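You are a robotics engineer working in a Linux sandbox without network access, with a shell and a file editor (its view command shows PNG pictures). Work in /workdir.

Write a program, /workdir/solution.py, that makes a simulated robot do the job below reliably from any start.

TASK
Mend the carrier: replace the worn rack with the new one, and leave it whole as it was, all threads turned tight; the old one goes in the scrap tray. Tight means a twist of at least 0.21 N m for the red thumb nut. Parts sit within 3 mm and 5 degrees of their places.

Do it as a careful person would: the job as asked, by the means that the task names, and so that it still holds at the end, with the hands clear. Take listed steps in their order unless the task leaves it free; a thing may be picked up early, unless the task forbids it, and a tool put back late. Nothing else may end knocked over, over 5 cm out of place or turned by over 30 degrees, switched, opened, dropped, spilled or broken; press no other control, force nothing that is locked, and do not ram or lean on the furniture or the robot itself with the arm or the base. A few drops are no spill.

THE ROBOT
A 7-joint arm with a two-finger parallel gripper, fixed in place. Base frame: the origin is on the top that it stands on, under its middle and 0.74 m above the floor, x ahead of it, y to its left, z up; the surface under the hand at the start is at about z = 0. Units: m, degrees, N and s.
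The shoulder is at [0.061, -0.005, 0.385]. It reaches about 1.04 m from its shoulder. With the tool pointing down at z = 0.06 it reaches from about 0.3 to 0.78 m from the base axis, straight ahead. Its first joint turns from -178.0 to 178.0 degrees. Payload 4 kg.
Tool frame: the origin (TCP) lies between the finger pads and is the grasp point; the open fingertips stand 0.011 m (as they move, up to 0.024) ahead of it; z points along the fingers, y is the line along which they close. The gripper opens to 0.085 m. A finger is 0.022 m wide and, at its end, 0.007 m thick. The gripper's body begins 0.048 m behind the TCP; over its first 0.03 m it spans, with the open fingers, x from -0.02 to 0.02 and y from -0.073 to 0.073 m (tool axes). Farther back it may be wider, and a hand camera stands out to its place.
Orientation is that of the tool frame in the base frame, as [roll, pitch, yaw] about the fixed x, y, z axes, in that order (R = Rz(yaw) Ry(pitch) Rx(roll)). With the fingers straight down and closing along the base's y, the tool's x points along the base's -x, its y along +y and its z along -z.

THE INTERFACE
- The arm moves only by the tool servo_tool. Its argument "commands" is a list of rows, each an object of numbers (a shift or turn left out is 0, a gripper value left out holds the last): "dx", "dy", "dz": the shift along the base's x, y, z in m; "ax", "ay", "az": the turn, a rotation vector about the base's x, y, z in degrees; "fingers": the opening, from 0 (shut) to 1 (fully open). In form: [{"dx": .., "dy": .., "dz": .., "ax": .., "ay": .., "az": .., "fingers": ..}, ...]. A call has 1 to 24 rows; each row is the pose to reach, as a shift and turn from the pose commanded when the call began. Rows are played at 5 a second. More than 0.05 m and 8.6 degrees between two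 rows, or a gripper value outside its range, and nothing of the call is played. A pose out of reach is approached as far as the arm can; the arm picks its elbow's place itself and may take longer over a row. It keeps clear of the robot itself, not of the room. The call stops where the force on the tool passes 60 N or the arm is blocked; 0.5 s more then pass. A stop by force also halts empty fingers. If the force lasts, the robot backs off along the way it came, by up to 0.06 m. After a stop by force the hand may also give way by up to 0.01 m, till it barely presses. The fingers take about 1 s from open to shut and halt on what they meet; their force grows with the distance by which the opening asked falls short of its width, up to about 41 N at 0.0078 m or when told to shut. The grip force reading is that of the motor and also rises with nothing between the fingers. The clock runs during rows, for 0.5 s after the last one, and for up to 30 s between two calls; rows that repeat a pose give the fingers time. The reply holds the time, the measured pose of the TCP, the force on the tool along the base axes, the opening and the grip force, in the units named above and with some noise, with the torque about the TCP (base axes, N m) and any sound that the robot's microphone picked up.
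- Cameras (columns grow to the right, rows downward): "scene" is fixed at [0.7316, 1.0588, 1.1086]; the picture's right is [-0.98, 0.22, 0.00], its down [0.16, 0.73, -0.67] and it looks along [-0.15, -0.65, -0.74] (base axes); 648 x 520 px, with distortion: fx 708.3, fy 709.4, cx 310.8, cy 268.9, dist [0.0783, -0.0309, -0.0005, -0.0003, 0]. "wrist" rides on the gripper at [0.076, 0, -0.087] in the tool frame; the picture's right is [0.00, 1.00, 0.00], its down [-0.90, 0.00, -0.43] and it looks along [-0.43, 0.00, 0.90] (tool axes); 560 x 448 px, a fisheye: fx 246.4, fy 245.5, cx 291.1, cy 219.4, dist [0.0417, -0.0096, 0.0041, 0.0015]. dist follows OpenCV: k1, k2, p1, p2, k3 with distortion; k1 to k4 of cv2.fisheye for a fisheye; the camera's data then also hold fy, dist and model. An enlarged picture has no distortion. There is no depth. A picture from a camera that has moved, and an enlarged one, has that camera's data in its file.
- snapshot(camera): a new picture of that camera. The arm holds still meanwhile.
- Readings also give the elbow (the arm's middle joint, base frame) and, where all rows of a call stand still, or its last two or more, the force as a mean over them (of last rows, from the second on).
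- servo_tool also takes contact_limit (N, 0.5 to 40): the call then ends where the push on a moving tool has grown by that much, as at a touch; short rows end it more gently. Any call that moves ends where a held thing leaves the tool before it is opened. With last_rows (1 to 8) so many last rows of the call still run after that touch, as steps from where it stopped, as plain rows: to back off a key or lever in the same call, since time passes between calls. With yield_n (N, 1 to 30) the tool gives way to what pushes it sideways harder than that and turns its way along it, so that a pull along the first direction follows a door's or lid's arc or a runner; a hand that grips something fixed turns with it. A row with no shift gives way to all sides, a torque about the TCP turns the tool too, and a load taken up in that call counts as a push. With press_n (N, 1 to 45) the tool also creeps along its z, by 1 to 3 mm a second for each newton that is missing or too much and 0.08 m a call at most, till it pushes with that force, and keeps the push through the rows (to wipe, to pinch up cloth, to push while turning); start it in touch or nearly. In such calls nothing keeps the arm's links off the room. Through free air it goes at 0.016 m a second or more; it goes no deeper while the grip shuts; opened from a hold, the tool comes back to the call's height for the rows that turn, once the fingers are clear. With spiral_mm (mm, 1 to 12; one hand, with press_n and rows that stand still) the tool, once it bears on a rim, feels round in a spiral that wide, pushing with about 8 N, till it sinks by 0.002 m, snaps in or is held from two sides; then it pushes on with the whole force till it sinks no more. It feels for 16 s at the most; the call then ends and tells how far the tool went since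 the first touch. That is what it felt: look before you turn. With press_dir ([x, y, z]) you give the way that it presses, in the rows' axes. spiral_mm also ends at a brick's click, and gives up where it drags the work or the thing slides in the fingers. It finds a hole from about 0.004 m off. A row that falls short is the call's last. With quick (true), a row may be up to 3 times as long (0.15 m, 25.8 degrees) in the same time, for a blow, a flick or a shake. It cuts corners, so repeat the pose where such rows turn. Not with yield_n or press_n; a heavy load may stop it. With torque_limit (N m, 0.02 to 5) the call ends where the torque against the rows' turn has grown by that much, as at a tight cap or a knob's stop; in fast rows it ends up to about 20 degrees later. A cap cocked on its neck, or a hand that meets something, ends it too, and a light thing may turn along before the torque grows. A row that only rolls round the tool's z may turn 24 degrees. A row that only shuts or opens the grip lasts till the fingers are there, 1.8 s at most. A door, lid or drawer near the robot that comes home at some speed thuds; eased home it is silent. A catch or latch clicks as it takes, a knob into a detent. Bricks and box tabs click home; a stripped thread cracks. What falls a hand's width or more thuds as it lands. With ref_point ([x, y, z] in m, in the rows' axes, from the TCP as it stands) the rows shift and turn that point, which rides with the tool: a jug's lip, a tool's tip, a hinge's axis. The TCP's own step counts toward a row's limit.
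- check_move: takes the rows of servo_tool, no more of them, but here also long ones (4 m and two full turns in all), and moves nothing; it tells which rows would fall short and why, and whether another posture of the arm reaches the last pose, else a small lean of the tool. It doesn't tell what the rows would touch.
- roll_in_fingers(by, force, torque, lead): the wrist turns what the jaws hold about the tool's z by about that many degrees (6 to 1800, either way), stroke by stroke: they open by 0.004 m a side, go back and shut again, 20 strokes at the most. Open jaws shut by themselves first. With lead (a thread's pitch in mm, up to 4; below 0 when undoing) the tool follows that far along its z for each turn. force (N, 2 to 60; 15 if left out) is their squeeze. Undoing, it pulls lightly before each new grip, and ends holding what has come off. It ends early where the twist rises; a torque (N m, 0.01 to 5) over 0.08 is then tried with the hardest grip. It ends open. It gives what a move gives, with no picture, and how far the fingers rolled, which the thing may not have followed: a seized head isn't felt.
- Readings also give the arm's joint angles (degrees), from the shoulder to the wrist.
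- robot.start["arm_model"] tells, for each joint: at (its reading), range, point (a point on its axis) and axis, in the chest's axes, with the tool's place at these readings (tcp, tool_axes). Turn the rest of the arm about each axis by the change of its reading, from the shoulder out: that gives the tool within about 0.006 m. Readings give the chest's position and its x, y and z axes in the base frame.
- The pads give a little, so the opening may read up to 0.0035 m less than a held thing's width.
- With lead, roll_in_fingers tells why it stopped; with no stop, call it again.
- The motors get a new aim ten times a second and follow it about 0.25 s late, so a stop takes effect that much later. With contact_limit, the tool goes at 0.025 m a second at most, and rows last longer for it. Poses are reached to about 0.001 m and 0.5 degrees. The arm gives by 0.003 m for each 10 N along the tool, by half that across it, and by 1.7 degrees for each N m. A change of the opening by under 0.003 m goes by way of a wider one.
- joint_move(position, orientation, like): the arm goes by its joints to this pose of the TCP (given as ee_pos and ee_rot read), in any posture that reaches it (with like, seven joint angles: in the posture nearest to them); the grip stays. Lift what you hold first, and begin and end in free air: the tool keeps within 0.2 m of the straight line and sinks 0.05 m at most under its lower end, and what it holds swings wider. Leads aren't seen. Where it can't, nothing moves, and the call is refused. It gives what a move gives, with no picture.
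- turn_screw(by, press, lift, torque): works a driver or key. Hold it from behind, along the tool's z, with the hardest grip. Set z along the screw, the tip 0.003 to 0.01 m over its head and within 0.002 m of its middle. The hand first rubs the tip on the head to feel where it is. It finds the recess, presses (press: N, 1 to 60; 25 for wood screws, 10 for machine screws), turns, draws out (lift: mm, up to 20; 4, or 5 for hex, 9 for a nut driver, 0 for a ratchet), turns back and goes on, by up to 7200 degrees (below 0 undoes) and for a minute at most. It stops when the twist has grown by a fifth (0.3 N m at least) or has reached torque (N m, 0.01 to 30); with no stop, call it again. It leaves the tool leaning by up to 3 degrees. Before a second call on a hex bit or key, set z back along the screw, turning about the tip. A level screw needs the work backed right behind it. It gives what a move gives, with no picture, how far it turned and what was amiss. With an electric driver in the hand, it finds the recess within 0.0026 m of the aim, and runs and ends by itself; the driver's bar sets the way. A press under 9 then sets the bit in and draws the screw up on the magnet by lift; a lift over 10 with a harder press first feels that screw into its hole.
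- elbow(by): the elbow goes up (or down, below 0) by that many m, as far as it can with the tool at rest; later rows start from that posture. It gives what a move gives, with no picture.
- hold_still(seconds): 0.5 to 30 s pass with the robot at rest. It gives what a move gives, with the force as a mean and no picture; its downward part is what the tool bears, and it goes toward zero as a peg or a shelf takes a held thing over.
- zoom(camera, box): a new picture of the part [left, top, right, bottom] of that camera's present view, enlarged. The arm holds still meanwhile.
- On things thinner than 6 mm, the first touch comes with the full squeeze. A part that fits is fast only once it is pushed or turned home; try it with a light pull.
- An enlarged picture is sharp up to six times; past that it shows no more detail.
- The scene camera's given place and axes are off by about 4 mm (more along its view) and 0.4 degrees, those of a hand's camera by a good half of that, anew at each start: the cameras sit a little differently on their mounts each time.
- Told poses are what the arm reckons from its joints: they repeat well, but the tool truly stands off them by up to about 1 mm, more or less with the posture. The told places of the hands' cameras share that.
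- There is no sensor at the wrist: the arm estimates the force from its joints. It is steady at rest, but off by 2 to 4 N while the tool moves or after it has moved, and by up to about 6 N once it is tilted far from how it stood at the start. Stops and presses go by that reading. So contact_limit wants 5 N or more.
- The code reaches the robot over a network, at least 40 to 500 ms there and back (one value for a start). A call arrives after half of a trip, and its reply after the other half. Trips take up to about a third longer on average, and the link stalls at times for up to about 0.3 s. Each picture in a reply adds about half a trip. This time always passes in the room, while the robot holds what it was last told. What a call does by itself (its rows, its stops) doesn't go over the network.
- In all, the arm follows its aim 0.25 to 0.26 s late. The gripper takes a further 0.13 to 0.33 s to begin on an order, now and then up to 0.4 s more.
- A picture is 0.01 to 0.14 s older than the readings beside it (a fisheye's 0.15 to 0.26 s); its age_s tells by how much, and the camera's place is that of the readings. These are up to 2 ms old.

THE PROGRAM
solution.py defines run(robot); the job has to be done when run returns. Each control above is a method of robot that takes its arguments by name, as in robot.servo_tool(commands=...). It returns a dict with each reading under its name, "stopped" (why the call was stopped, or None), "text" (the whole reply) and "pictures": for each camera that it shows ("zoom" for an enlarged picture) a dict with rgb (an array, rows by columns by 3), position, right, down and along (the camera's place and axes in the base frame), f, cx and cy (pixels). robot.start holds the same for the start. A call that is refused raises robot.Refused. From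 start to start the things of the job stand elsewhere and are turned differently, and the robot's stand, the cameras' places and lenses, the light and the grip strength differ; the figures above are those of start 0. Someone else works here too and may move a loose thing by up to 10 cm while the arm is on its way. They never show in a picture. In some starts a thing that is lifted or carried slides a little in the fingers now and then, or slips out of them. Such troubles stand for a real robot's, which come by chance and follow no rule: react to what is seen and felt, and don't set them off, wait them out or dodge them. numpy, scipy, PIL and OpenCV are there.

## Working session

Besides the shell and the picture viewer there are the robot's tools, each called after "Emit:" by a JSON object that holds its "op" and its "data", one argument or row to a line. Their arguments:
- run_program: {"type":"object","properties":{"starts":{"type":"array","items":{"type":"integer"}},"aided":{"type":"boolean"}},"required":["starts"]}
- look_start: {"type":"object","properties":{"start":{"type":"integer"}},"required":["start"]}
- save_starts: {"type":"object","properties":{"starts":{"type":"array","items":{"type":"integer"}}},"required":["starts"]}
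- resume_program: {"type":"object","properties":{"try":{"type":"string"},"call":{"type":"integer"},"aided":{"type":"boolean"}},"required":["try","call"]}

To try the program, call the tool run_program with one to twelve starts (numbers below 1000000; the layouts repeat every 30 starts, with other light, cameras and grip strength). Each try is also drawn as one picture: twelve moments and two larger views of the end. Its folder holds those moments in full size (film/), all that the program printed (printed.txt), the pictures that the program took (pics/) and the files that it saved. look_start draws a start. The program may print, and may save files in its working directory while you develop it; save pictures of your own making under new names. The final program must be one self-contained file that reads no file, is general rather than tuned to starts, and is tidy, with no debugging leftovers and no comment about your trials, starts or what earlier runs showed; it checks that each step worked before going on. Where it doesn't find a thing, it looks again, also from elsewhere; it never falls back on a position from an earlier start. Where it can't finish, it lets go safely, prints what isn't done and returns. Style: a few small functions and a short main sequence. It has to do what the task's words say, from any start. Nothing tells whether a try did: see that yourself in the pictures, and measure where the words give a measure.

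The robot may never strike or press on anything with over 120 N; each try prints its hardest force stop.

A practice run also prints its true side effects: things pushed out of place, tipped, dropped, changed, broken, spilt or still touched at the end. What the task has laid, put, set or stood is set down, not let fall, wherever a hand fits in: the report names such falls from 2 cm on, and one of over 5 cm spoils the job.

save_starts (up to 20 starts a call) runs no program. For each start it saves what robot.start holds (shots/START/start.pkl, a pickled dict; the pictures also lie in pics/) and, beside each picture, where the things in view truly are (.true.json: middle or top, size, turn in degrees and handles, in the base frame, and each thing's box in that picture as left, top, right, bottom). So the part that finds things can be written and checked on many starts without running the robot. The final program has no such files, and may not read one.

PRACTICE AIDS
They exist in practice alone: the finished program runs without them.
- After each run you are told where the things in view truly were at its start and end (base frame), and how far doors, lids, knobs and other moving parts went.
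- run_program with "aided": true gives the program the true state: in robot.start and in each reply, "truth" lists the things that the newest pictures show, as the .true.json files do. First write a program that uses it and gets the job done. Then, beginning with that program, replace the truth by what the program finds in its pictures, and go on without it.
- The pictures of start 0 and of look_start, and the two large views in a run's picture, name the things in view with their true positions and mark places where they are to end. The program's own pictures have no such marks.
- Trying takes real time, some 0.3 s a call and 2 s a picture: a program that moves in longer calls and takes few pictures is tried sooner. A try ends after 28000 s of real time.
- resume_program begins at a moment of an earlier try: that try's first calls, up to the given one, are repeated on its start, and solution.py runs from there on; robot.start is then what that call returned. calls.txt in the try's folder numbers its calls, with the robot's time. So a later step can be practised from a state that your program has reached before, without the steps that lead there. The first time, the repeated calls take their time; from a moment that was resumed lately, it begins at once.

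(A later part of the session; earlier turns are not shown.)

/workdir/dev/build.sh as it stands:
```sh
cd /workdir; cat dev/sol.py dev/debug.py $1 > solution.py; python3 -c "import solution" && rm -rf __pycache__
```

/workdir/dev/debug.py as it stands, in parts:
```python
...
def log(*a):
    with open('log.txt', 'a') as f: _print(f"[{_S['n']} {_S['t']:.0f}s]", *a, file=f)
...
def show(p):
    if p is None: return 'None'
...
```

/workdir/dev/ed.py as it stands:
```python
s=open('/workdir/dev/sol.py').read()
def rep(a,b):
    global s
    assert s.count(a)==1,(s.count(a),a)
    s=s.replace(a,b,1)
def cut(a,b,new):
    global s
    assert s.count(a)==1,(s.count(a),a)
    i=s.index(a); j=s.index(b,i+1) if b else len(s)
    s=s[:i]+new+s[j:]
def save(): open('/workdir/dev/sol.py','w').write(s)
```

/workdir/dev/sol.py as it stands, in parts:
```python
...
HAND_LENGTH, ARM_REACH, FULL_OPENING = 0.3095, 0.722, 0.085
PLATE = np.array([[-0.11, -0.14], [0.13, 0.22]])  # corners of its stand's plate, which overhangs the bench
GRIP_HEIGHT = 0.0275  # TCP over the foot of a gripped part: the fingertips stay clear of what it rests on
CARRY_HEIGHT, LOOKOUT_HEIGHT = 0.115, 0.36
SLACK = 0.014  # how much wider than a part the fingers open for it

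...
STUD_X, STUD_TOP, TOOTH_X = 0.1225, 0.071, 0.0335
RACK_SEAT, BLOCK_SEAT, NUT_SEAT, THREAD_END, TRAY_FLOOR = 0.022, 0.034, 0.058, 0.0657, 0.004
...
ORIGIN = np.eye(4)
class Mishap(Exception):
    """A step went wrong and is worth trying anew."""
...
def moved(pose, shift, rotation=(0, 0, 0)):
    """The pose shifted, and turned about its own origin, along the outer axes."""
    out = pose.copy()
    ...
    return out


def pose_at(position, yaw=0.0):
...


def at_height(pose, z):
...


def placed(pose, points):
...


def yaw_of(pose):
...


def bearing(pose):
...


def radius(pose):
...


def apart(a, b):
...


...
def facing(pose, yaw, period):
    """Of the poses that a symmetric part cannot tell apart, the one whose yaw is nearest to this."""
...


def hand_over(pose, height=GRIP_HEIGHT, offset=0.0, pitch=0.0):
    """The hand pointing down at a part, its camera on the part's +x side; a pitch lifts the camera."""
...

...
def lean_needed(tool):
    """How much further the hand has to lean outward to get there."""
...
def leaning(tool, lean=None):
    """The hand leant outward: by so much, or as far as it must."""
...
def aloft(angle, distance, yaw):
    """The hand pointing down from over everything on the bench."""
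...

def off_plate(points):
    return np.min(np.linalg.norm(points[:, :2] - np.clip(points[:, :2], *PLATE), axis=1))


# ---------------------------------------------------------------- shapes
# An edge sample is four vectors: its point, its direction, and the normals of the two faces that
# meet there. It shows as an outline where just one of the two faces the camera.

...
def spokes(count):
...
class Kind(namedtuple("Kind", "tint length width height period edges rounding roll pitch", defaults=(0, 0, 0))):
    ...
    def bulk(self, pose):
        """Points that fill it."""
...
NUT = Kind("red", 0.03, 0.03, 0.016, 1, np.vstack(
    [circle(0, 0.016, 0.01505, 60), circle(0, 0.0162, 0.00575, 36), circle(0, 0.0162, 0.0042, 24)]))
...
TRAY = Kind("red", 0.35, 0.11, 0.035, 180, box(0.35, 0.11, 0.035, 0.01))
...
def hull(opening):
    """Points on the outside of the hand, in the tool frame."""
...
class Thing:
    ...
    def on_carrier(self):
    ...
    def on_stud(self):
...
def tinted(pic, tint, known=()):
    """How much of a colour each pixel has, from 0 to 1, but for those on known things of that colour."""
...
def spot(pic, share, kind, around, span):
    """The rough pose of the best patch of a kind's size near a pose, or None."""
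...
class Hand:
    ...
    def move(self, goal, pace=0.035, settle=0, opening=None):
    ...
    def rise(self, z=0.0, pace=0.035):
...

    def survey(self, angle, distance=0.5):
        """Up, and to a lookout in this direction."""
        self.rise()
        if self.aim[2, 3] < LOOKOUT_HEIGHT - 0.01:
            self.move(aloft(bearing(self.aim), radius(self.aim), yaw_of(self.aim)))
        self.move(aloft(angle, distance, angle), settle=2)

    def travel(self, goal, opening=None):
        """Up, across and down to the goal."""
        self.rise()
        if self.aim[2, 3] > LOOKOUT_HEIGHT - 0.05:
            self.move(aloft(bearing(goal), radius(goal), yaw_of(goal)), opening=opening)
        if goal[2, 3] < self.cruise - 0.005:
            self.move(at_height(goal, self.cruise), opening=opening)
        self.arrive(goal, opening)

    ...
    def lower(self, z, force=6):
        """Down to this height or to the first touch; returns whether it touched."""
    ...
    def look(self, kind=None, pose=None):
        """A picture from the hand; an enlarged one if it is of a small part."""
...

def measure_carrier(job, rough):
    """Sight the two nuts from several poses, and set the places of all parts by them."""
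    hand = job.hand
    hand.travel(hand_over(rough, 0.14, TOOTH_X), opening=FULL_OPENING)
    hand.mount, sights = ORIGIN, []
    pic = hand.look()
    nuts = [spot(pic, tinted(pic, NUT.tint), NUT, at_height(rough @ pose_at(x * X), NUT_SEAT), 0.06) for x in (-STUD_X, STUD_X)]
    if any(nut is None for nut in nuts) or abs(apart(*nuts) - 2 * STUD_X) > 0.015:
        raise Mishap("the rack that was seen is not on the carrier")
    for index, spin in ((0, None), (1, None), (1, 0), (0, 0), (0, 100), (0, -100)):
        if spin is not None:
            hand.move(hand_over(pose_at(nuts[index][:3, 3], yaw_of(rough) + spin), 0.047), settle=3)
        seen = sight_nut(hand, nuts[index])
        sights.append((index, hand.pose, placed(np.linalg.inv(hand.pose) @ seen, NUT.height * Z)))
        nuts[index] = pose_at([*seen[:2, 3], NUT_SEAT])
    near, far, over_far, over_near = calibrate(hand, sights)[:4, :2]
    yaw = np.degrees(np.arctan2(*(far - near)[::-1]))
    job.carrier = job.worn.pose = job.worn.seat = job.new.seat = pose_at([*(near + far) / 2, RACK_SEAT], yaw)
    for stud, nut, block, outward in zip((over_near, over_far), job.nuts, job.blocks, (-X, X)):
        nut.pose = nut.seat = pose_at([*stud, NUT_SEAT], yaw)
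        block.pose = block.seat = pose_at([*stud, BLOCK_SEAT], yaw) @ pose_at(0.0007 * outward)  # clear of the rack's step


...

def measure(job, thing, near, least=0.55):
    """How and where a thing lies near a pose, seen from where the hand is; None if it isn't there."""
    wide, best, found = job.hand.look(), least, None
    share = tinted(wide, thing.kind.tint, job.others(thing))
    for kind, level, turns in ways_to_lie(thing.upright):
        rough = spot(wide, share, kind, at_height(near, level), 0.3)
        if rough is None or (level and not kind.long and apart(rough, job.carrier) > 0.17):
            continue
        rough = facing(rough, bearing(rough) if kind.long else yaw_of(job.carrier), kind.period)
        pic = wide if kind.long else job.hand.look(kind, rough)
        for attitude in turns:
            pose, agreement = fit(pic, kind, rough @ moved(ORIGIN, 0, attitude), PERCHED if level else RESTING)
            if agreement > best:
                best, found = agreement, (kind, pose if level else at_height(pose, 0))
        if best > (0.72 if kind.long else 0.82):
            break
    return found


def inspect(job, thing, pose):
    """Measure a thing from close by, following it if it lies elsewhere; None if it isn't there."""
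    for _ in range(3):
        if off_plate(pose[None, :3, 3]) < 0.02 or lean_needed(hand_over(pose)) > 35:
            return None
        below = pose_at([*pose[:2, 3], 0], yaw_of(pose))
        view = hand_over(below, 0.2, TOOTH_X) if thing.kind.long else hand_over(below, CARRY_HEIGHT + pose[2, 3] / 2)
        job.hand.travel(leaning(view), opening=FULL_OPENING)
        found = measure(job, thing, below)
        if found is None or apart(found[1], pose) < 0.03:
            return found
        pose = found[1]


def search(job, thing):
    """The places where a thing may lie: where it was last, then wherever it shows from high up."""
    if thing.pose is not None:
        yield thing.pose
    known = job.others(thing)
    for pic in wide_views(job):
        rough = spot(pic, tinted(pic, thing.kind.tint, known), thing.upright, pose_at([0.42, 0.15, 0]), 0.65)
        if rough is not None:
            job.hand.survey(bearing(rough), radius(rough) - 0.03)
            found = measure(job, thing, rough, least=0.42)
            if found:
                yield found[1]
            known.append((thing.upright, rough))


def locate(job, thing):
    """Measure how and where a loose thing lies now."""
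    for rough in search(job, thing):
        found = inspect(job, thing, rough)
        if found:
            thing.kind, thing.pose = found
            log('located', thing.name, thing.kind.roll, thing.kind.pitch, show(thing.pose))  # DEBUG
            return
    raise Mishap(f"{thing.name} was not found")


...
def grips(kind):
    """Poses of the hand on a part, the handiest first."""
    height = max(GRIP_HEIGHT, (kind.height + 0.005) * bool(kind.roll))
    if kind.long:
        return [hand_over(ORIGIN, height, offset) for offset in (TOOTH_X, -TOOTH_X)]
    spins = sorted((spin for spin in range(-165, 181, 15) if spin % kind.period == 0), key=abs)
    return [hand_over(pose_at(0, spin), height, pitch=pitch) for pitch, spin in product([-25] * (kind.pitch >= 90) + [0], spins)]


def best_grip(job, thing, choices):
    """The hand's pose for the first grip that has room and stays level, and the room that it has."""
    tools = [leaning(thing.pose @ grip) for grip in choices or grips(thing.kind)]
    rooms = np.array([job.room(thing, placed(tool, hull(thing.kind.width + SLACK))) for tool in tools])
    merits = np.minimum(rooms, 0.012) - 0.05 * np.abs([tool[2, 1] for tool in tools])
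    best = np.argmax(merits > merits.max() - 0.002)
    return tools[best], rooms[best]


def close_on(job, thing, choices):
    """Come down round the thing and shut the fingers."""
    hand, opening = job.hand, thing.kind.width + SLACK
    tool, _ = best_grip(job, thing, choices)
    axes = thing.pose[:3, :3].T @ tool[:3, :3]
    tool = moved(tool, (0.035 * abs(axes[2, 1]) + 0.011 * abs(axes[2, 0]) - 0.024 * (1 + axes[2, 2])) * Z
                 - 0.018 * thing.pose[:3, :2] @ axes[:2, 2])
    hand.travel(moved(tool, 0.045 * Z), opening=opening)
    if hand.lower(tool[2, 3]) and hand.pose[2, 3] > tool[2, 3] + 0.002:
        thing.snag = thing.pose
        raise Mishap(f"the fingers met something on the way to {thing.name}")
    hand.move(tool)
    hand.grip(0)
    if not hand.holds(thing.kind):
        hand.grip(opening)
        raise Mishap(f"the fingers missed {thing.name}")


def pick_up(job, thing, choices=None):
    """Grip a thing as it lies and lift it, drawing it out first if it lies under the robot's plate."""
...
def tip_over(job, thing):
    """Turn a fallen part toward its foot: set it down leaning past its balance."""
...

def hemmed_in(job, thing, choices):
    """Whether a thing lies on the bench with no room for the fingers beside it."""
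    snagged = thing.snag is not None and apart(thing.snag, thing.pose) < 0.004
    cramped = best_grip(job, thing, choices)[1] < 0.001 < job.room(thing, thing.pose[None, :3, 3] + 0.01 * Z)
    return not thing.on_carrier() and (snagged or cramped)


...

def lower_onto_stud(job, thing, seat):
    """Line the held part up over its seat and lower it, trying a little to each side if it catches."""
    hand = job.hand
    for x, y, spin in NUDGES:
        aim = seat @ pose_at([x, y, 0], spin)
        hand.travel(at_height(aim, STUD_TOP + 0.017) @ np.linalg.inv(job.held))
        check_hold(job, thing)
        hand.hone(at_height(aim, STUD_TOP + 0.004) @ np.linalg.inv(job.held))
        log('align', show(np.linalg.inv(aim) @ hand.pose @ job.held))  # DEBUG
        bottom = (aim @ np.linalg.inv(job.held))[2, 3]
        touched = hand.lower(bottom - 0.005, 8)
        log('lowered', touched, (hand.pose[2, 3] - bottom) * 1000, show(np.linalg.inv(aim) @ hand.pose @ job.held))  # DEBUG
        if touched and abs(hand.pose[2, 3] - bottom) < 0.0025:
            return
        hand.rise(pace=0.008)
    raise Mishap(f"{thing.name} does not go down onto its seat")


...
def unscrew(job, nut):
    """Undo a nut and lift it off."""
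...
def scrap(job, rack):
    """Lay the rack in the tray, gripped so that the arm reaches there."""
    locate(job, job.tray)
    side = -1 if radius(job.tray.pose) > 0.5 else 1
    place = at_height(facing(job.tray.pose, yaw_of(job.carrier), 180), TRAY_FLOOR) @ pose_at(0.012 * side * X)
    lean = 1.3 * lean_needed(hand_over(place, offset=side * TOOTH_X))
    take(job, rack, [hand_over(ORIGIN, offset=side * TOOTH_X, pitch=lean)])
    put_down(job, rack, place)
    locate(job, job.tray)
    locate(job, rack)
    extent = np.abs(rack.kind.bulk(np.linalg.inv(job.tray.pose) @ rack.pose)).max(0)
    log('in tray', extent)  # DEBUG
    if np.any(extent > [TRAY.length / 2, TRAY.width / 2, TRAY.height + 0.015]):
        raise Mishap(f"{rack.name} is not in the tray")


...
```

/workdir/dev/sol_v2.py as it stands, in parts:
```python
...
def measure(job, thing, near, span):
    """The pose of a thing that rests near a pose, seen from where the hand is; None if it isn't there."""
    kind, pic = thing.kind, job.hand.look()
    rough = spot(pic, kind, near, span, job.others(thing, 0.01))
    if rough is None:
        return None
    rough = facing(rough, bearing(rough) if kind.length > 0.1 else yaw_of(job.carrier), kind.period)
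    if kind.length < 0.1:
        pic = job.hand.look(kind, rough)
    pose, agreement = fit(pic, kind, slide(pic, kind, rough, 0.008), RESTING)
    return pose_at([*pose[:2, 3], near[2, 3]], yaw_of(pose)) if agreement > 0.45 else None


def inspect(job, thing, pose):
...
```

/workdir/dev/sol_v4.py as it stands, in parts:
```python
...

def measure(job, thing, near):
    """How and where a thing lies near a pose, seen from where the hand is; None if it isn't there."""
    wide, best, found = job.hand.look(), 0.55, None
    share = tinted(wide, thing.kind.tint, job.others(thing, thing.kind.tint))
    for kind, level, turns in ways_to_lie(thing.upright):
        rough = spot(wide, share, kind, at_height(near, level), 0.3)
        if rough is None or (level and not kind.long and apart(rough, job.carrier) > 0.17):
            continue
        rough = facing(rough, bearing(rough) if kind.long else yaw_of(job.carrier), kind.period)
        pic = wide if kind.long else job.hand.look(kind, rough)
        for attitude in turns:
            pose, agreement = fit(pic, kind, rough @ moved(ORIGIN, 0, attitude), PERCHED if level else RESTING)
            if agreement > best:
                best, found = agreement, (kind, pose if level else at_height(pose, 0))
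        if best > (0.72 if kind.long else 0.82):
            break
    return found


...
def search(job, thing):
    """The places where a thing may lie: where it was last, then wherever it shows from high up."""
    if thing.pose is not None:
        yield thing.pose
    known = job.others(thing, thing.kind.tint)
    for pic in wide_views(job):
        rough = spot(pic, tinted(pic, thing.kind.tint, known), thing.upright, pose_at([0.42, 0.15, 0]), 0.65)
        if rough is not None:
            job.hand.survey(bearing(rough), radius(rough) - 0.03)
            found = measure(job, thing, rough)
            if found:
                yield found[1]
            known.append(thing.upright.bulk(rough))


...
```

```bash
cd /workdir && cat > /tmp/e.py <<'EOF'
exec(open('/workdir/dev/ed.py').read())
cut('''    def survey(self, angle''', '''    def travel(self''', '''    def survey(self, angle, distance=0.5):
        """Up, and round to a lookout in this direction."""
        self.rise()
        if self.aim[2, 3] < LOOKOUT_HEIGHT - 0.01:
            self.move(aloft(bearing(self.aim), radius(self.aim), yaw_of(self.aim)))
        halfway = (bearing(self.aim) + angle) / 2
        if abs(halfway - angle) > 35:
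            self.move(aloft(halfway, distance, halfway))
        self.move(aloft(angle, distance, angle), settle=2)

''')
cut('''def measure_carrier(job, rough):''', '''    for index, spin in ((0, None)''', '''def spot_nuts(hand, rough):
    """Rough poses of the two nuts on the carrier, seen from aside if glare hides their colour."""
    for side in (0, 0.07, -0.07):
        hand.travel(hand_over(rough @ pose_at(side * Y), 0.14, TOOTH_X), opening=FULL_OPENING)
        pic = hand.look()
        red = tinted(pic, NUT.tint)
        nuts = [spot(pic, red, NUT, at_height(rough @ pose_at(x * X), NUT_SEAT), 0.06) for x in (-STUD_X, STUD_X)]
        if all(nut is not None for nut in nuts) and abs(apart(*nuts) - 2 * STUD_X) < 0.015:
            return nuts
    raise Mishap("the rack that was seen is not on the carrier")


def measure_carrier(job, rough):
    """Sight the two nuts from several poses, and set the places of all parts by them."""
    hand, sights = job.hand, []
    hand.mount = ORIGIN
    nuts = spot_nuts(hand, rough)
    hand.move(hand_over(rough, 0.14, TOOTH_X), settle=1)
''')
rep('''def measure(job, thing, near, least=0.55):''', '''def measure(job, thing, near):''')
rep('''job.hand.look(), least, None''', '''job.hand.look(), 0.45 if thing.kind is TRAY else 0.55, None''')
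rep('''measure(job, thing, rough, least=0.42)''', '''measure(job, thing, rough)''')
cut('''def inspect(job, thing, pose):''', '''def search(''', '''def inspect(job, thing, pose, spin):
    """Measure a thing from close by, following it if it lies elsewhere; None if it isn't there."""
    for _ in range(3):
        if not in_reach(pose):
            return None
        below = pose_at([*pose[:2, 3], 0], yaw_of(pose))
        turned = facing(below, bearing(below), 180 if thing.kind.long else 90) @ pose_at(0, spin)
        view = hand_over(turned, 0.2, TOOTH_X) if thing.kind.long else hand_over(turned, CARRY_HEIGHT + pose[2, 3] / 2)
        job.hand.travel(leaning(view), opening=FULL_OPENING)
        found = measure(job, thing, below)
        if found is None or apart(found[1], pose) < 0.03:
            return found
        pose = found[1]


''')
rep('''def off_plate(points):
    return np.min(np.linalg.norm(points[:, :2] - np.clip(points[:, :2], *PLATE), axis=1))
''', '''def off_plate(points):
    return np.min(np.linalg.norm(points[:, :2] - np.clip(points[:, :2], *PLATE), axis=1))


def in_reach(pose):
    return off_plate(pose[None, :3, 3]) > 0.02 and -70 < bearing(pose) < 135 and lean_needed(hand_over(pose)) < 36
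''')
rep('''        if rough is not None:
            job.hand.survey(bearing(rough), radius(rough) - 0.03)
            found = measure(job, thing, rough)
            if found:
                yield found[1]
            known.append((thing.upright, rough))
''', '''        if rough is None:
            continue
        known.append((thing.upright, rough))
        if in_reach(rough):
            job.hand.survey(bearing(rough), radius(rough) - 0.03)
            found = measure(job, thing, rough)
            if found:
                yield found[1]
''')
rep('''        found = inspect(job, thing, rough)
''', '''        found = inspect(job, thing, rough, 0) or inspect(job, thing, rough, 70)
''')
rep('''        return [hand_over(ORIGIN, height, offset) for offset in (TOOTH_X, -TOOTH_X)]
''', '''        heights = [height] if kind.roll else [height, TOOTH_GRIP_HEIGHT]
        return [hand_over(ORIGIN, z, offset) for z, offset in product(heights, (TOOTH_X, -TOOTH_X))]
''')
rep('''CARRY_HEIGHT, LOOKOUT_HEIGHT = 0.115, 0.36
''', '''TOOTH_GRIP_HEIGHT = 0.049  # the same for a rack taken by the top of a tooth, over something that lies beside it
CARRY_HEIGHT, LOOKOUT_HEIGHT = 0.115, 0.36
''')
cut('''def best_grip(job, thing, choices):''', '''    hand.travel(moved(tool, 0.045 * Z), opening=opening)''', '''def best_grip(job, thing, pose, choices):
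    """The hand's pose for the handiest grip that has room and needs little leaning, and the room that it has."""
    choices, hand, rated = choices or grips(thing.kind), hull(thing.kind.width + SLACK), []
    for rank, grip in enumerate(choices):
        tool = leaning(pose @ grip)
        axes = pose[:3, :3].T @ tool[:3, :3]
        keep_up = 0.035 * abs(axes[2, 1]) + 0.011 * abs(axes[2, 0]) - 0.024 * (1 + axes[2, 2])
        tool = moved(tool, keep_up * Z - 0.018 * pose[:3, :2] @ axes[:2, 2])
        room = job.room(thing, placed(tool, hand))
        flaws = 0.008 * rank / len(choices) + 0.1 * abs(tool[2, 1]) + 0.0004 * lean_needed(pose @ grip)
        rated.append((min(room, 0.01) - flaws, tool, room))
    return max(rated, key=lambda entry: entry[0])[1:]


def close_on(job, thing, choices):
    """Come down round the thing and shut the fingers."""
    hand, opening = job.hand, thing.kind.width + SLACK
    tool, room = best_grip(job, thing, thing.pose, choices)
    log('grip', thing.name, show(np.linalg.inv(thing.pose) @ tool), round(room * 1000, 1))  # DEBUG
''')
rep('''    tool, room = best_grip(job, thing, thing.pose, choices)
    log('grip', thing.name, show(np.linalg.inv(thing.pose) @ tool), round(room * 1000, 1))  # DEBUG
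''', '''    tool, _ = best_grip(job, thing, thing.pose, choices)
    log('grip', thing.name, show(np.linalg.inv(thing.pose) @ tool), round(_ * 1000, 1))  # DEBUG
''')
cut('''def hemmed_in(job, thing, choices):''', '''def lower_onto_stud(''', '''def hemmed_in(job, thing):
    """Whether a thing lies on the bench with no room for the fingers beside it."""
    snagged = thing.snag is not None and apart(thing.snag, thing.pose) < 0.004
    apart_from_others = job.room(thing, thing.pose[None, :3, 3] + 0.01 * Z) > 0
    return not thing.on_carrier() and (snagged or apart_from_others and best_grip(job, thing, thing.pose, None)[1] < 0.001)


def drag_clear(job, thing):
    """Press the shut fingertips on a thing and slide it to where they have room beside it."""
    def merit(shift):
        way = [job.room(thing, body + part * shift) for part in (0.3, 0.6, 1)]
        room = best_grip(job, thing, moved(thing.pose, shift), None)[1]
        return min(room, 0.025) + 3 * min(*way, 0) - 0.1 * np.linalg.norm(shift) - 0.01 * lean_needed(moved(top, shift))

    hand, body, level = job.hand, thing.kind.bulk(thing.pose), pose_at(thing.pose[:3, 3], yaw_of(thing.pose))
    top = hand_over(level, thing.kind.height + 0.04)
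    shift = max((length * level[:3, :3] @ way for length, way in product((0.025, 0.05, 0.1), spokes(8))), key=merit)
    log('DRAG', thing.name, shift * 1000)  # DEBUG
    hand.travel(leaning(top, max(lean_needed(top), lean_needed(moved(top, shift - 0.04 * Z)))), opening=0)
    if hand.lower(0.032):
        hand.move(moved(hand.aim, -0.002 * Z))
        hand.move(moved(hand.aim, shift), pace=0.005, settle=1)
    thing.snag = None
    hand.rise()


def take(job, thing, first_choice=None):
    """Get a part into the hand, from its stud or from wherever it lies."""
    for attempt in range(6):
        if not thing.on_stud():
            locate(job, thing)
        if thing.kind is NUT and thing.on_stud():
            return unscrew(job, thing)
        if attempt < 2 and hemmed_in(job, thing):
            drag_clear(job, thing)
        elif thing.kind is not thing.upright:
            tip_over(job, thing)
        else:
            return pick_up(job, thing, None if first_choice is None else [first_choice] + grips(thing.kind))
    raise Mishap(f"{thing.name} will not lie on its foot")


''')
rep('''    take(job, rack, [hand_over(ORIGIN, offset=side * TOOTH_X, pitch=lean)])''', '''    take(job, rack, hand_over(ORIGIN, offset=side * TOOTH_X, pitch=lean))''')
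save()
EOF
python3 /tmp/e.py && sh dev/build.sh dev/x3.py && echo ok && sed -n '/^def put_down/,/^def set_aside/p' dev/sol.py
```

```text
ok
def put_down(job, thing, place):
    """Set the held thing down level at this place."""
    hand = job.hand
    hand.travel(at_height(place @ np.linalg.inv(job.held), hand.cruise))
    check_hold(job, thing)
    tool = place @ np.linalg.inv(job.held)
    hand.move(moved(tool, 0.045 * Z), pace=0.025)
    if not hand.lower(tool[2, 3] - 0.008) or hand.pose[2, 3] > tool[2, 3] + 0.008:
        raise Mishap(f"{thing.name} did not come to rest")
    log('put down', (hand.pose[2, 3] - tool[2, 3]) * 1000)  # DEBUG
    let_go(job, thing, place)


def set_aside(job, thing):
```

```bash
cd /workdir && sed -i 's/- 0.01 \* lean_needed(moved(top, shift))/- 0.001 * lean_needed(moved(top, shift))/' dev/sol.py && sh dev/build.sh dev/x3.py
```

```text
(no output)
```

Emit:
{"op": "run_program", "data": {
  "starts": [1,27,17,4,10,12,13,14,20,21,23,24],
  "aided": true
}}

```text
start 1: the program ran to its end; ended at 1037 s after 544 calls; force stops 0; side effects: mend nut2 on the floor; picture: runs/018_start1/film.png
truly, at the start (base frame, m): rack middle [0.625, 0.456, 0.018], turned -65.0 degrees; green end block middle [0.486, 0.281, 0.046], turned -135.0 degrees; green end block middle [0.313, 0.108, 0.046], turned -135.0 degrees; red thumb nut middle [0.486, 0.281, 0.066], turned -135.0 degrees; red thumb nut middle [0.313, 0.108, 0.066], turned -135.0 degrees; worn rack middle [0.4, 0.194, 0.04], turned -135.0 degrees; mend scrap top [0.283, -0.099, 0.004], turned -135.0 degrees; leaflet middle [0.56, -0.098, 0.133], turned -139.0 degrees; scrap tray middle [0.283, -0.099, 0.018], turned -135.0 degrees
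truly, at the end (base frame, m): rack middle [0.4, 0.194, 0.04], turned -135.0 degrees; green end block middle [0.486, 0.281, 0.046], turned -135.0 degrees; green end block middle [0.313, 0.108, 0.046], turned 135.0 degrees; red thumb nut middle [0.557, 0.375, 0.008], turned 168.0 degrees; worn rack middle [0.295, -0.098, 0.022], turned -137.0 degrees; mend scrap top [0.287, -0.105, 0.004], turned -137.0 degrees; leaflet middle [0.56, -0.098, 0.133], turned -139.0 degrees; scrap tray middle [0.287, -0.105, 0.018], turned -137.0 degrees
[42 70s] Amiss: the new rack is not in the fingers
[43 71s] Amiss: stopped in row 2: the held thing left the tool; the commanded pose is now the measured one
[79 171s] Amiss: injected drop
[151 338s] Amiss: injected drop
[187 401s] Amiss: injected drop
[205 426s] Amiss: injected drop
[337 641s] Amiss: stopped in row 17: the held thing left the tool; the commanded pose is now the measured one
[367 693s] Amiss: the near nut was not found
[396 749s] Amiss: the near nut was not found
[425 804s] Amiss: the near nut was not found
[454 857s] Amiss: the near nut was not found
[483 915s] Amiss: the near nut was not found
[512 971s] Amiss: the near nut was not found
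[544 1037s] Amiss: the near nut was not found
[544 1037s] Not done: screw on, the near nut
[544 1037s] Not done: screw on, the far nut

start 27: the program ran to its end; ended at 1048 s after 449 calls; force stops 0; side effects: none; picture: runs/018_start27/film.png
truly, at the start (base frame, m): rack middle [0.023, 0.385, 0.018], turned -26.0 degrees; green end block middle [0.308, 0.245, 0.046], turned 0.0 degrees; green end block middle [0.553, 0.245, 0.046], turned 0.0 degrees; red thumb nut middle [0.308, 0.245, 0.066], turned 0.0 degrees; red thumb nut middle [0.553, 0.245, 0.066], turned 0.0 degrees; worn rack middle [0.43, 0.245, 0.04], turned 0.0 degrees; mend scrap top [0.72, 0.37, 0.004], turned 0.0 degrees; leaflet middle [0.419, 0.574, 0.133], turned 4.0 degrees
truly, at the end (base frame, m): rack middle [0.43, 0.245, 0.04], turned -180.0 degrees; green end block middle [0.308, 0.245, 0.046], turned 0.0 degrees; green end block middle [0.553, 0.245, 0.046], turned 0.0 degrees; red thumb nut middle [0.308, 0.245, 0.066], turned 159.0 degrees; red thumb nut middle [0.553, 0.245, 0.066], turned -149.0 degrees; worn rack middle [0.71, 0.374, 0.022], turned -1.0 degrees; mend scrap top [0.72, 0.374, 0.004], turned -2.0 degrees; scrap tray middle [0.72, 0.374, 0.018], turned -2.0 degrees; leaflet middle [0.419, 0.574, 0.133], turned 4.0 degrees
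[76 190s] Amiss: stopped in row 1: the held thing left the tool; the commanded pose is now the measured one
[144 354s] Amiss: injected drop
[160 381s] Amiss: injected drop
[329 710s] Amiss: injected drop
[449 1047s] The carrier is mended.

start 17: the program ran to its end; ended at 515 s after 214 calls; force stops 0; side effects: none; picture: runs/018_start17/film.png
truly, at the start (base frame, m): rack middle [0.655, 0.429, 0.018], turned 114.0 degrees; green end block middle [0.592, 0.316, 0.046], turned -135.0 degrees; green end block middle [0.419, 0.143, 0.046], turned -135.0 degrees; red thumb nut middle [0.592, 0.316, 0.066], turned -135.0 degrees; red thumb nut middle [0.419, 0.143, 0.066], turned -135.0 degrees; worn rack middle [0.506, 0.23, 0.04], turned -135.0 degrees; mend scrap top [0.389, -0.064, 0.004], turned -135.0 degrees; leaflet middle [0.683, -0.03, 0.133], turned -133.0 degrees; scrap tray middle [0.389, -0.064, 0.018], turned -135.0 degrees
truly, at the end (base frame, m): rack middle [0.57, 0.448, 0.018], turned 45.0 degrees; green end block middle [0.74, 0.226, 0.012], turned -84.0 degrees; green end block middle [0.399, 0.213, 0.012], turned -134.0 degrees; red thumb nut middle [0.642, 0.204, 0.008], turned 147.0 degrees; red thumb nut middle [0.314, 0.194, 0.008], turned -177.0 degrees; worn rack middle [0.605, 0.094, 0.017], turned -80.0 degrees; scrap tray middle [0.393, -0.072, 0.018], turned -138.0 degrees; leaflet middle [0.731, -0.065, 0.133], turned -124.0 degrees
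[90 226s] Amiss: stopped in row 7: the held thing left the tool; the commanded pose is now the measured one
[110 256s] Amiss: injected drop
[162 413s] Amiss: injected drop
[181 451s] Amiss: injected drop
[207 506s] Amiss: a pose was out of reach
[208 508s] Amiss: a pose was out of reach
[209 509s] Amiss: the arm is wound up and cannot rise
[210 510s] Amiss: the arm is wound up and cannot rise
[211 511s] Amiss: the arm is wound up and cannot rise
[212 512s] Amiss: the arm is wound up and cannot rise
[213 513s] Amiss: the arm is wound up and cannot rise
[214 515s] The hand could not be cleared: a pose was out of reach
[214 515s] Not done: scrap, the worn rack
[214 515s] Not done: put on, the new rack
[214 515s] Not done: put on, the near block
[214 515s] Not done: put on, the far block
[214 515s] Not done: screw on, the near nut
[214 515s] Not done: screw on, the far nut

start 4: the program ran to its end; ended at 828 s after 363 calls; force stops 0; side effects: none; picture: runs/018_start4/film.png
truly, at the start (base frame, m): rack middle [0.621, 0.371, 0.018], turned -23.0 degrees; green end block middle [0.486, 0.281, 0.046], turned -135.0 degrees; green end block middle [0.313, 0.108, 0.046], turned -135.0 degrees; red thumb nut middle [0.486, 0.281, 0.066], turned -135.0 degrees; red thumb nut middle [0.313, 0.108, 0.066], turned -135.0 degrees; worn rack middle [0.4, 0.194, 0.04], turned -135.0 degrees; mend scrap top [0.283, -0.099, 0.004], turned -135.0 degrees; leaflet middle [0.626, -0.058, 0.133], turned -146.0 degrees
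truly, at the end (base frame, m): rack middle [0.4, 0.194, 0.04], turned 45.0 degrees; green end block middle [0.486, 0.281, 0.046], turned -135.0 degrees; green end block middle [0.313, 0.108, 0.046], turned 135.0 degrees; red thumb nut middle [0.486, 0.281, 0.066], turned 122.0 degrees; red thumb nut middle [0.313, 0.108, 0.066], turned 160.0 degrees; worn rack middle [0.29, -0.092, 0.022], turned -135.0 degrees; leaflet middle [0.626, -0.058, 0.133], turned -146.0 degrees
[64 156s] Amiss: injected drop
[113 294s] Amiss: injected drop
[167 390s] Amiss: injected drop
[199 443s] Amiss: injected drop
[363 828s] The carrier is mended.

start 10: the program ran to its end; ended at 529 s after 198 calls; force stops 0; side effects: none; picture: runs/018_start10/film.png
truly, at the start (base frame, m): rack middle [0.078, 0.346, 0.018], turned 177.0 degrees; green end block middle [0.307, 0.245, 0.046], turned 0.0 degrees; green end block middle [0.552, 0.245, 0.046], turned 0.0 degrees; red thumb nut middle [0.307, 0.245, 0.066], turned 0.0 degrees; red thumb nut middle [0.552, 0.245, 0.066], turned 0.0 degrees; worn rack middle [0.43, 0.245, 0.04], turned 0.0 degrees; mend scrap top [0.72, 0.37, 0.004], turned 0.0 degrees
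truly, at the end (base frame, m): rack middle [0.082, 0.247, 0.018], turned 175.0 degrees; green end block middle [0.31, 0.437, 0.012], turned 0.0 degrees; green end block middle [0.59, 0.135, 0.012], turned 0.0 degrees; red thumb nut middle [0.349, 0.115, 0.008], turned -104.0 degrees; red thumb nut middle [0.649, 0.235, 0.008], turned -85.0 degrees; worn rack middle [0.71, 0.371, 0.022], turned 0.0 degrees; mend scrap top [0.72, 0.37, 0.004], turned 0.0 degrees
[79 207s] Amiss: injected drop
[162 417s] Amiss: the fingers missed the new rack
[168 446s] Amiss: stopped in row 23: the arm was blocked (arm near the robot's body); the commanded pose is now the measured one
[172 455s] Amiss: a pose was out of reach
[177 470s] Amiss: a pose was out of reach
[182 484s] Amiss: a pose was out of reach
[187 498s] Amiss: a pose was out of reach
[192 513s] Amiss: a pose was out of reach
[197 527s] Amiss: a pose was out of reach
[198 529s] Not done: put on, the new rack
[198 529s] Not done: put on, the near block
[198 529s] Not done: put on, the far block
[198 529s] Not done: screw on, the near nut
[198 529s] Not done: screw on, the far nut

start 12: the program ran to its end; ended at 963 s after 382 calls; force stops 0; side effects: none; picture: runs/018_start12/film.png
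truly, at the start (base frame, m): rack middle [0.54, 0.153, 0.018], turned -122.0 degrees; green end block middle [0.486, 0.281, 0.046], turned -135.0 degrees; green end block middle [0.313, 0.108, 0.046], turned -135.0 degrees; red thumb nut middle [0.486, 0.281, 0.066], turned -135.0 degrees; red thumb nut middle [0.313, 0.108, 0.066], turned -135.0 degrees; worn rack middle [0.4, 0.194, 0.04], turned -135.0 degrees; mend scrap top [0.283, -0.099, 0.004], turned -135.0 degrees
truly, at the end (base frame, m): rack middle [0.399, 0.194, 0.04], turned -135.0 degrees; green end block middle [0.486, 0.281, 0.046], turned -45.0 degrees; green end block middle [0.313, 0.108, 0.046], turned -135.0 degrees; red thumb nut middle [0.486, 0.281, 0.066], turned -148.0 degrees; red thumb nut middle [0.313, 0.108, 0.066], turned 166.0 degrees; worn rack middle [0.289, -0.092, 0.022], turned -135.0 degrees; leaflet middle [0.595, -0.104, 0.133], turned -134.0 degrees
[64 173s] Amiss: injected drop
[77 198s] Amiss: injected drop
[114 324s] Amiss: injected drop
[136 369s] Amiss: injected drop
[188 466s] Amiss: the fingers missed the near block
[223 532s] Amiss: a pose was out of reach
[382 962s] The carrier is mended.

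start 13: the program ran to its end; ended at 689 s after 298 calls; force stops 0; side effects: none; picture: runs/018_start13/film.png
truly, at the start (base frame, m): rack middle [0.622, 0.175, 0.018], turned -114.0 degrees; green end block middle [0.592, 0.316, 0.046], turned -135.0 degrees; green end block middle [0.419, 0.143, 0.046], turned -135.0 degrees; red thumb nut middle [0.592, 0.316, 0.066], turned -135.0 degrees; red thumb nut middle [0.419, 0.143, 0.066], turned -135.0 degrees; worn rack middle [0.506, 0.23, 0.04], turned -135.0 degrees; mend scrap top [0.389, -0.064, 0.004], turned -135.0 degrees; scrap tray middle [0.389, -0.064, 0.018], turned -135.0 degrees; leaflet middle [0.676, -0.039, 0.133], turned -137.0 degrees
truly, at the end (base frame, m): rack middle [0.505, 0.229, 0.04], turned -135.0 degrees; green end block middle [0.593, 0.316, 0.046], turned -135.0 degrees; green end block middle [0.419, 0.143, 0.046], turned -135.0 degrees; red thumb nut middle [0.592, 0.316, 0.066], turned 108.0 degrees; red thumb nut middle [0.419, 0.143, 0.066], turned 157.0 degrees; worn rack middle [0.396, -0.058, 0.022], turned -135.0 degrees; leaflet middle [0.676, -0.039, 0.133], turned -137.0 degrees
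[112 284s] Amiss: stopped in row 14: the held thing left the tool; the commanded pose is now the measured one
[298 689s] The carrier is mended.

start 14: the program ran to its end; ended at 1101 s after 427 calls; force stops 0; side effects: none; picture: runs/018_start14/film.png
truly, at the start (base frame, m): rack middle [0.806, 0.28, 0.018], turned -65.0 degrees; green end block middle [0.628, 0.281, 0.046], turned -135.0 degrees; green end block middle [0.454, 0.108, 0.046], turned -135.0 degrees; red thumb nut middle [0.628, 0.281, 0.066], turned -135.0 degrees; red thumb nut middle [0.454, 0.108, 0.066], turned -135.0 degrees; worn rack middle [0.541, 0.194, 0.04], turned -135.0 degrees; mend scrap top [0.424, -0.099, 0.004], turned -135.0 degrees; scrap tray middle [0.424, -0.099, 0.018], turned -135.0 degrees; leaflet middle [0.753, -0.103, 0.133], turned -133.0 degrees
truly, at the end (base frame, m): rack middle [0.541, 0.194, 0.04], turned 45.0 degrees; green end block middle [0.454, 0.107, 0.046], turned -135.0 degrees; green end block middle [0.628, 0.281, 0.046], turned -45.0 degrees; red thumb nut middle [0.628, 0.281, 0.066], turned 156.0 degrees; red thumb nut middle [0.454, 0.108, 0.066], turned 152.0 degrees; worn rack middle [0.432, -0.092, 0.022], turned -135.0 degrees; leaflet middle [0.753, -0.103, 0.133], turned -133.0 degrees
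[43 86s] Amiss: injected drop
[83 174s] Amiss: the fingers missed the new rack
[234 588s] Amiss: injected drop
[251 632s] Amiss: injected drop
[280 689s] Amiss: injected drop
[427 1101s] The carrier is mended.

start 20: the program ran to its end; ended at 852 s after 377 calls; force stops 0; side effects: none; picture: runs/018_start20/film.png
truly, at the start (base frame, m): rack middle [0.04, 0.437, 0.018], turned -26.0 degrees; green end block middle [0.307, 0.245, 0.046], turned 0.0 degrees; green end block middle [0.552, 0.245, 0.046], turned 0.0 degrees; red thumb nut middle [0.307, 0.245, 0.066], turned 0.0 degrees; red thumb nut middle [0.552, 0.245, 0.066], turned 0.0 degrees; worn rack middle [0.43, 0.245, 0.04], turned 0.0 degrees; mend scrap top [0.72, 0.37, 0.004], turned 0.0 degrees
truly, at the end (base frame, m): rack middle [0.43, 0.245, 0.04], turned -180.0 degrees; green end block middle [0.308, 0.245, 0.046], turned 0.0 degrees; green end block middle [0.553, 0.245, 0.046], turned 0.0 degrees; red thumb nut middle [0.308, 0.245, 0.066], turned -152.0 degrees; red thumb nut middle [0.552, 0.245, 0.066], turned -149.0 degrees; worn rack middle [0.712, 0.384, 0.022], turned 177.0 degrees; mend scrap top [0.721, 0.38, 0.004], turned -3.0 degrees; scrap tray middle [0.721, 0.38, 0.018], turned -3.0 degrees; leaflet middle [0.439, 0.568, 0.133], turned 2.0 degrees
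[140 336s] Amiss: injected drop
[158 362s] Amiss: the worn rack cannot be made out in the fingers
[160 367s] Amiss: injected drop
[177 396s] Amiss: injected drop
[214 460s] Amiss: injected drop
[377 852s] The carrier is mended.

start 21: the program ran to its end; ended at 409 s after 342 calls; force stops 7, the hardest at 68 N; side effects: none; picture: runs/018_start21/film.png
truly, at the start (base frame, m): rack middle [0.616, 0.423, 0.018], turned 137.0 degrees; green end block middle [0.521, 0.246, 0.046], turned -135.0 degrees; green end block middle [0.348, 0.072, 0.046], turned -135.0 degrees; red thumb nut middle [0.521, 0.246, 0.066], turned -135.0 degrees; red thumb nut middle [0.348, 0.072, 0.066], turned -135.0 degrees; worn rack middle [0.435, 0.159, 0.04], turned -135.0 degrees; mend scrap top [0.318, -0.134, 0.004], turned -135.0 degrees
truly, at the end (base frame, m): rack middle [0.616, 0.423, 0.018], turned 137.0 degrees; green end block middle [0.521, 0.246, 0.046], turned -135.0 degrees; green end block middle [0.407, 0.074, 0.023], turned -135.0 degrees; red thumb nut middle [0.521, 0.246, 0.066], turned -135.0 degrees; red thumb nut middle [0.3, 0.207, 0.008], turned -159.0 degrees; worn rack middle [0.435, 0.159, 0.04], turned -135.0 degrees; mend scrap top [0.318, -0.134, 0.004], turned -135.0 degrees; leaflet middle [0.638, -0.093, 0.133], turned -128.0 degrees
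[76 164s] Amiss: injected drop
[114 195s] Amiss: stopped in row 12: the force on the tool passed its limit at 65 N (the readings are from after the stop); the commanded pose is now the measured one
[152 230s] Amiss: stopped in row 12: the force on the tool passed its limit at 65 N (the readings are from after the stop); the commanded pose is now the measured one
[190 266s] Amiss: stopped in row 12: the force on the tool passed its limit at 66 N (the readings are from after the stop); the commanded pose is now the measured one
[228 301s] Amiss: stopped in row 12: the force on the tool passed its limit at 66 N (the readings are from after the stop); the commanded pose is now the measured one
[266 337s] Amiss: stopped in row 12: the force on the tool passed its limit at 65 N (the readings are from after the stop); the commanded pose is now the measured one
[304 374s] Amiss: stopped in row 12: the force on the tool passed its limit at 68 N (the readings are from after the stop); the commanded pose is now the measured one
[342 409s] Amiss: stopped in row 12: the force on the tool passed its limit at 67 N (the readings are from after the stop); the commanded pose is now the measured one
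[342 409s] Not done: take off, the near block
[342 409s] Not done: take off, the far nut
[342 409s] Not done: take off, the far block
[342 409s] Not done: scrap, the worn rack
[342 409s] Not done: put on, the new rack
[342 409s] Not done: put on, the near block
[342 409s] Not done: put on, the far block
[342 409s] Not done: screw on, the near nut
[342 409s] Not done: screw on, the far nut

start 23: the program ran to its end; ended at 731 s after 296 calls; force stops 0; side effects: none; picture: runs/018_start23/film.png
truly, at the start (base frame, m): rack middle [0.576, 0.15, 0.018], turned 38.0 degrees; green end block middle [0.486, 0.281, 0.046], turned -135.0 degrees; green end block middle [0.313, 0.108, 0.046], turned -135.0 degrees; red thumb nut middle [0.486, 0.281, 0.066], turned -135.0 degrees; red thumb nut middle [0.313, 0.108, 0.066], turned -135.0 degrees; worn rack middle [0.4, 0.194, 0.04], turned -135.0 degrees; mend scrap top [0.283, -0.099, 0.004], turned -135.0 degrees; leaflet middle [0.591, -0.11, 0.133], turned -130.0 degrees; scrap tray middle [0.283, -0.099, 0.018], turned -135.0 degrees
truly, at the end (base frame, m): rack middle [0.4, 0.194, 0.04], turned 45.0 degrees; green end block middle [0.486, 0.281, 0.046], turned -135.0 degrees; green end block middle [0.313, 0.108, 0.046], turned -135.0 degrees; red thumb nut middle [0.486, 0.281, 0.066], turned 143.0 degrees; red thumb nut middle [0.313, 0.108, 0.066], turned 155.0 degrees; worn rack middle [0.29, -0.092, 0.022], turned -135.0 degrees; mend scrap top [0.283, -0.099, 0.004], turned -135.0 degrees; leaflet middle [0.591, -0.11, 0.133], turned -130.0 degrees
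[296 731s] The carrier is mended.

start 24: the program ran to its end; ended at 697 s after 297 calls; force stops 0; side effects: none; picture: runs/018_start24/film.png
truly, at the start (base frame, m): rack middle [0.732, 0.347, 0.018], turned -70.0 degrees; green end block middle [0.521, 0.246, 0.046], turned -135.0 degrees; green end block middle [0.348, 0.072, 0.046], turned -135.0 degrees; red thumb nut middle [0.521, 0.246, 0.066], turned -135.0 degrees; red thumb nut middle [0.348, 0.072, 0.066], turned -135.0 degrees; worn rack middle [0.435, 0.159, 0.04], turned -135.0 degrees; mend scrap top [0.318, -0.134, 0.004], turned -135.0 degrees; leaflet middle [0.592, -0.11, 0.133], turned -137.0 degrees; scrap tray middle [0.318, -0.134, 0.018], turned -135.0 degrees
truly, at the end (base frame, m): rack middle [0.435, 0.159, 0.04], turned -135.0 degrees; green end block middle [0.522, 0.246, 0.046], turned -135.0 degrees; green end block middle [0.348, 0.073, 0.046], turned -135.0 degrees; red thumb nut middle [0.521, 0.246, 0.066], turned 126.0 degrees; red thumb nut middle [0.348, 0.072, 0.066], turned 158.0 degrees; worn rack middle [0.324, -0.127, 0.022], turned -135.0 degrees; mend scrap top [0.318, -0.134, 0.004], turned -135.0 degrees; leaflet middle [0.592, -0.11, 0.133], turned -137.0 degrees
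[297 697s] The carrier is mended.
```

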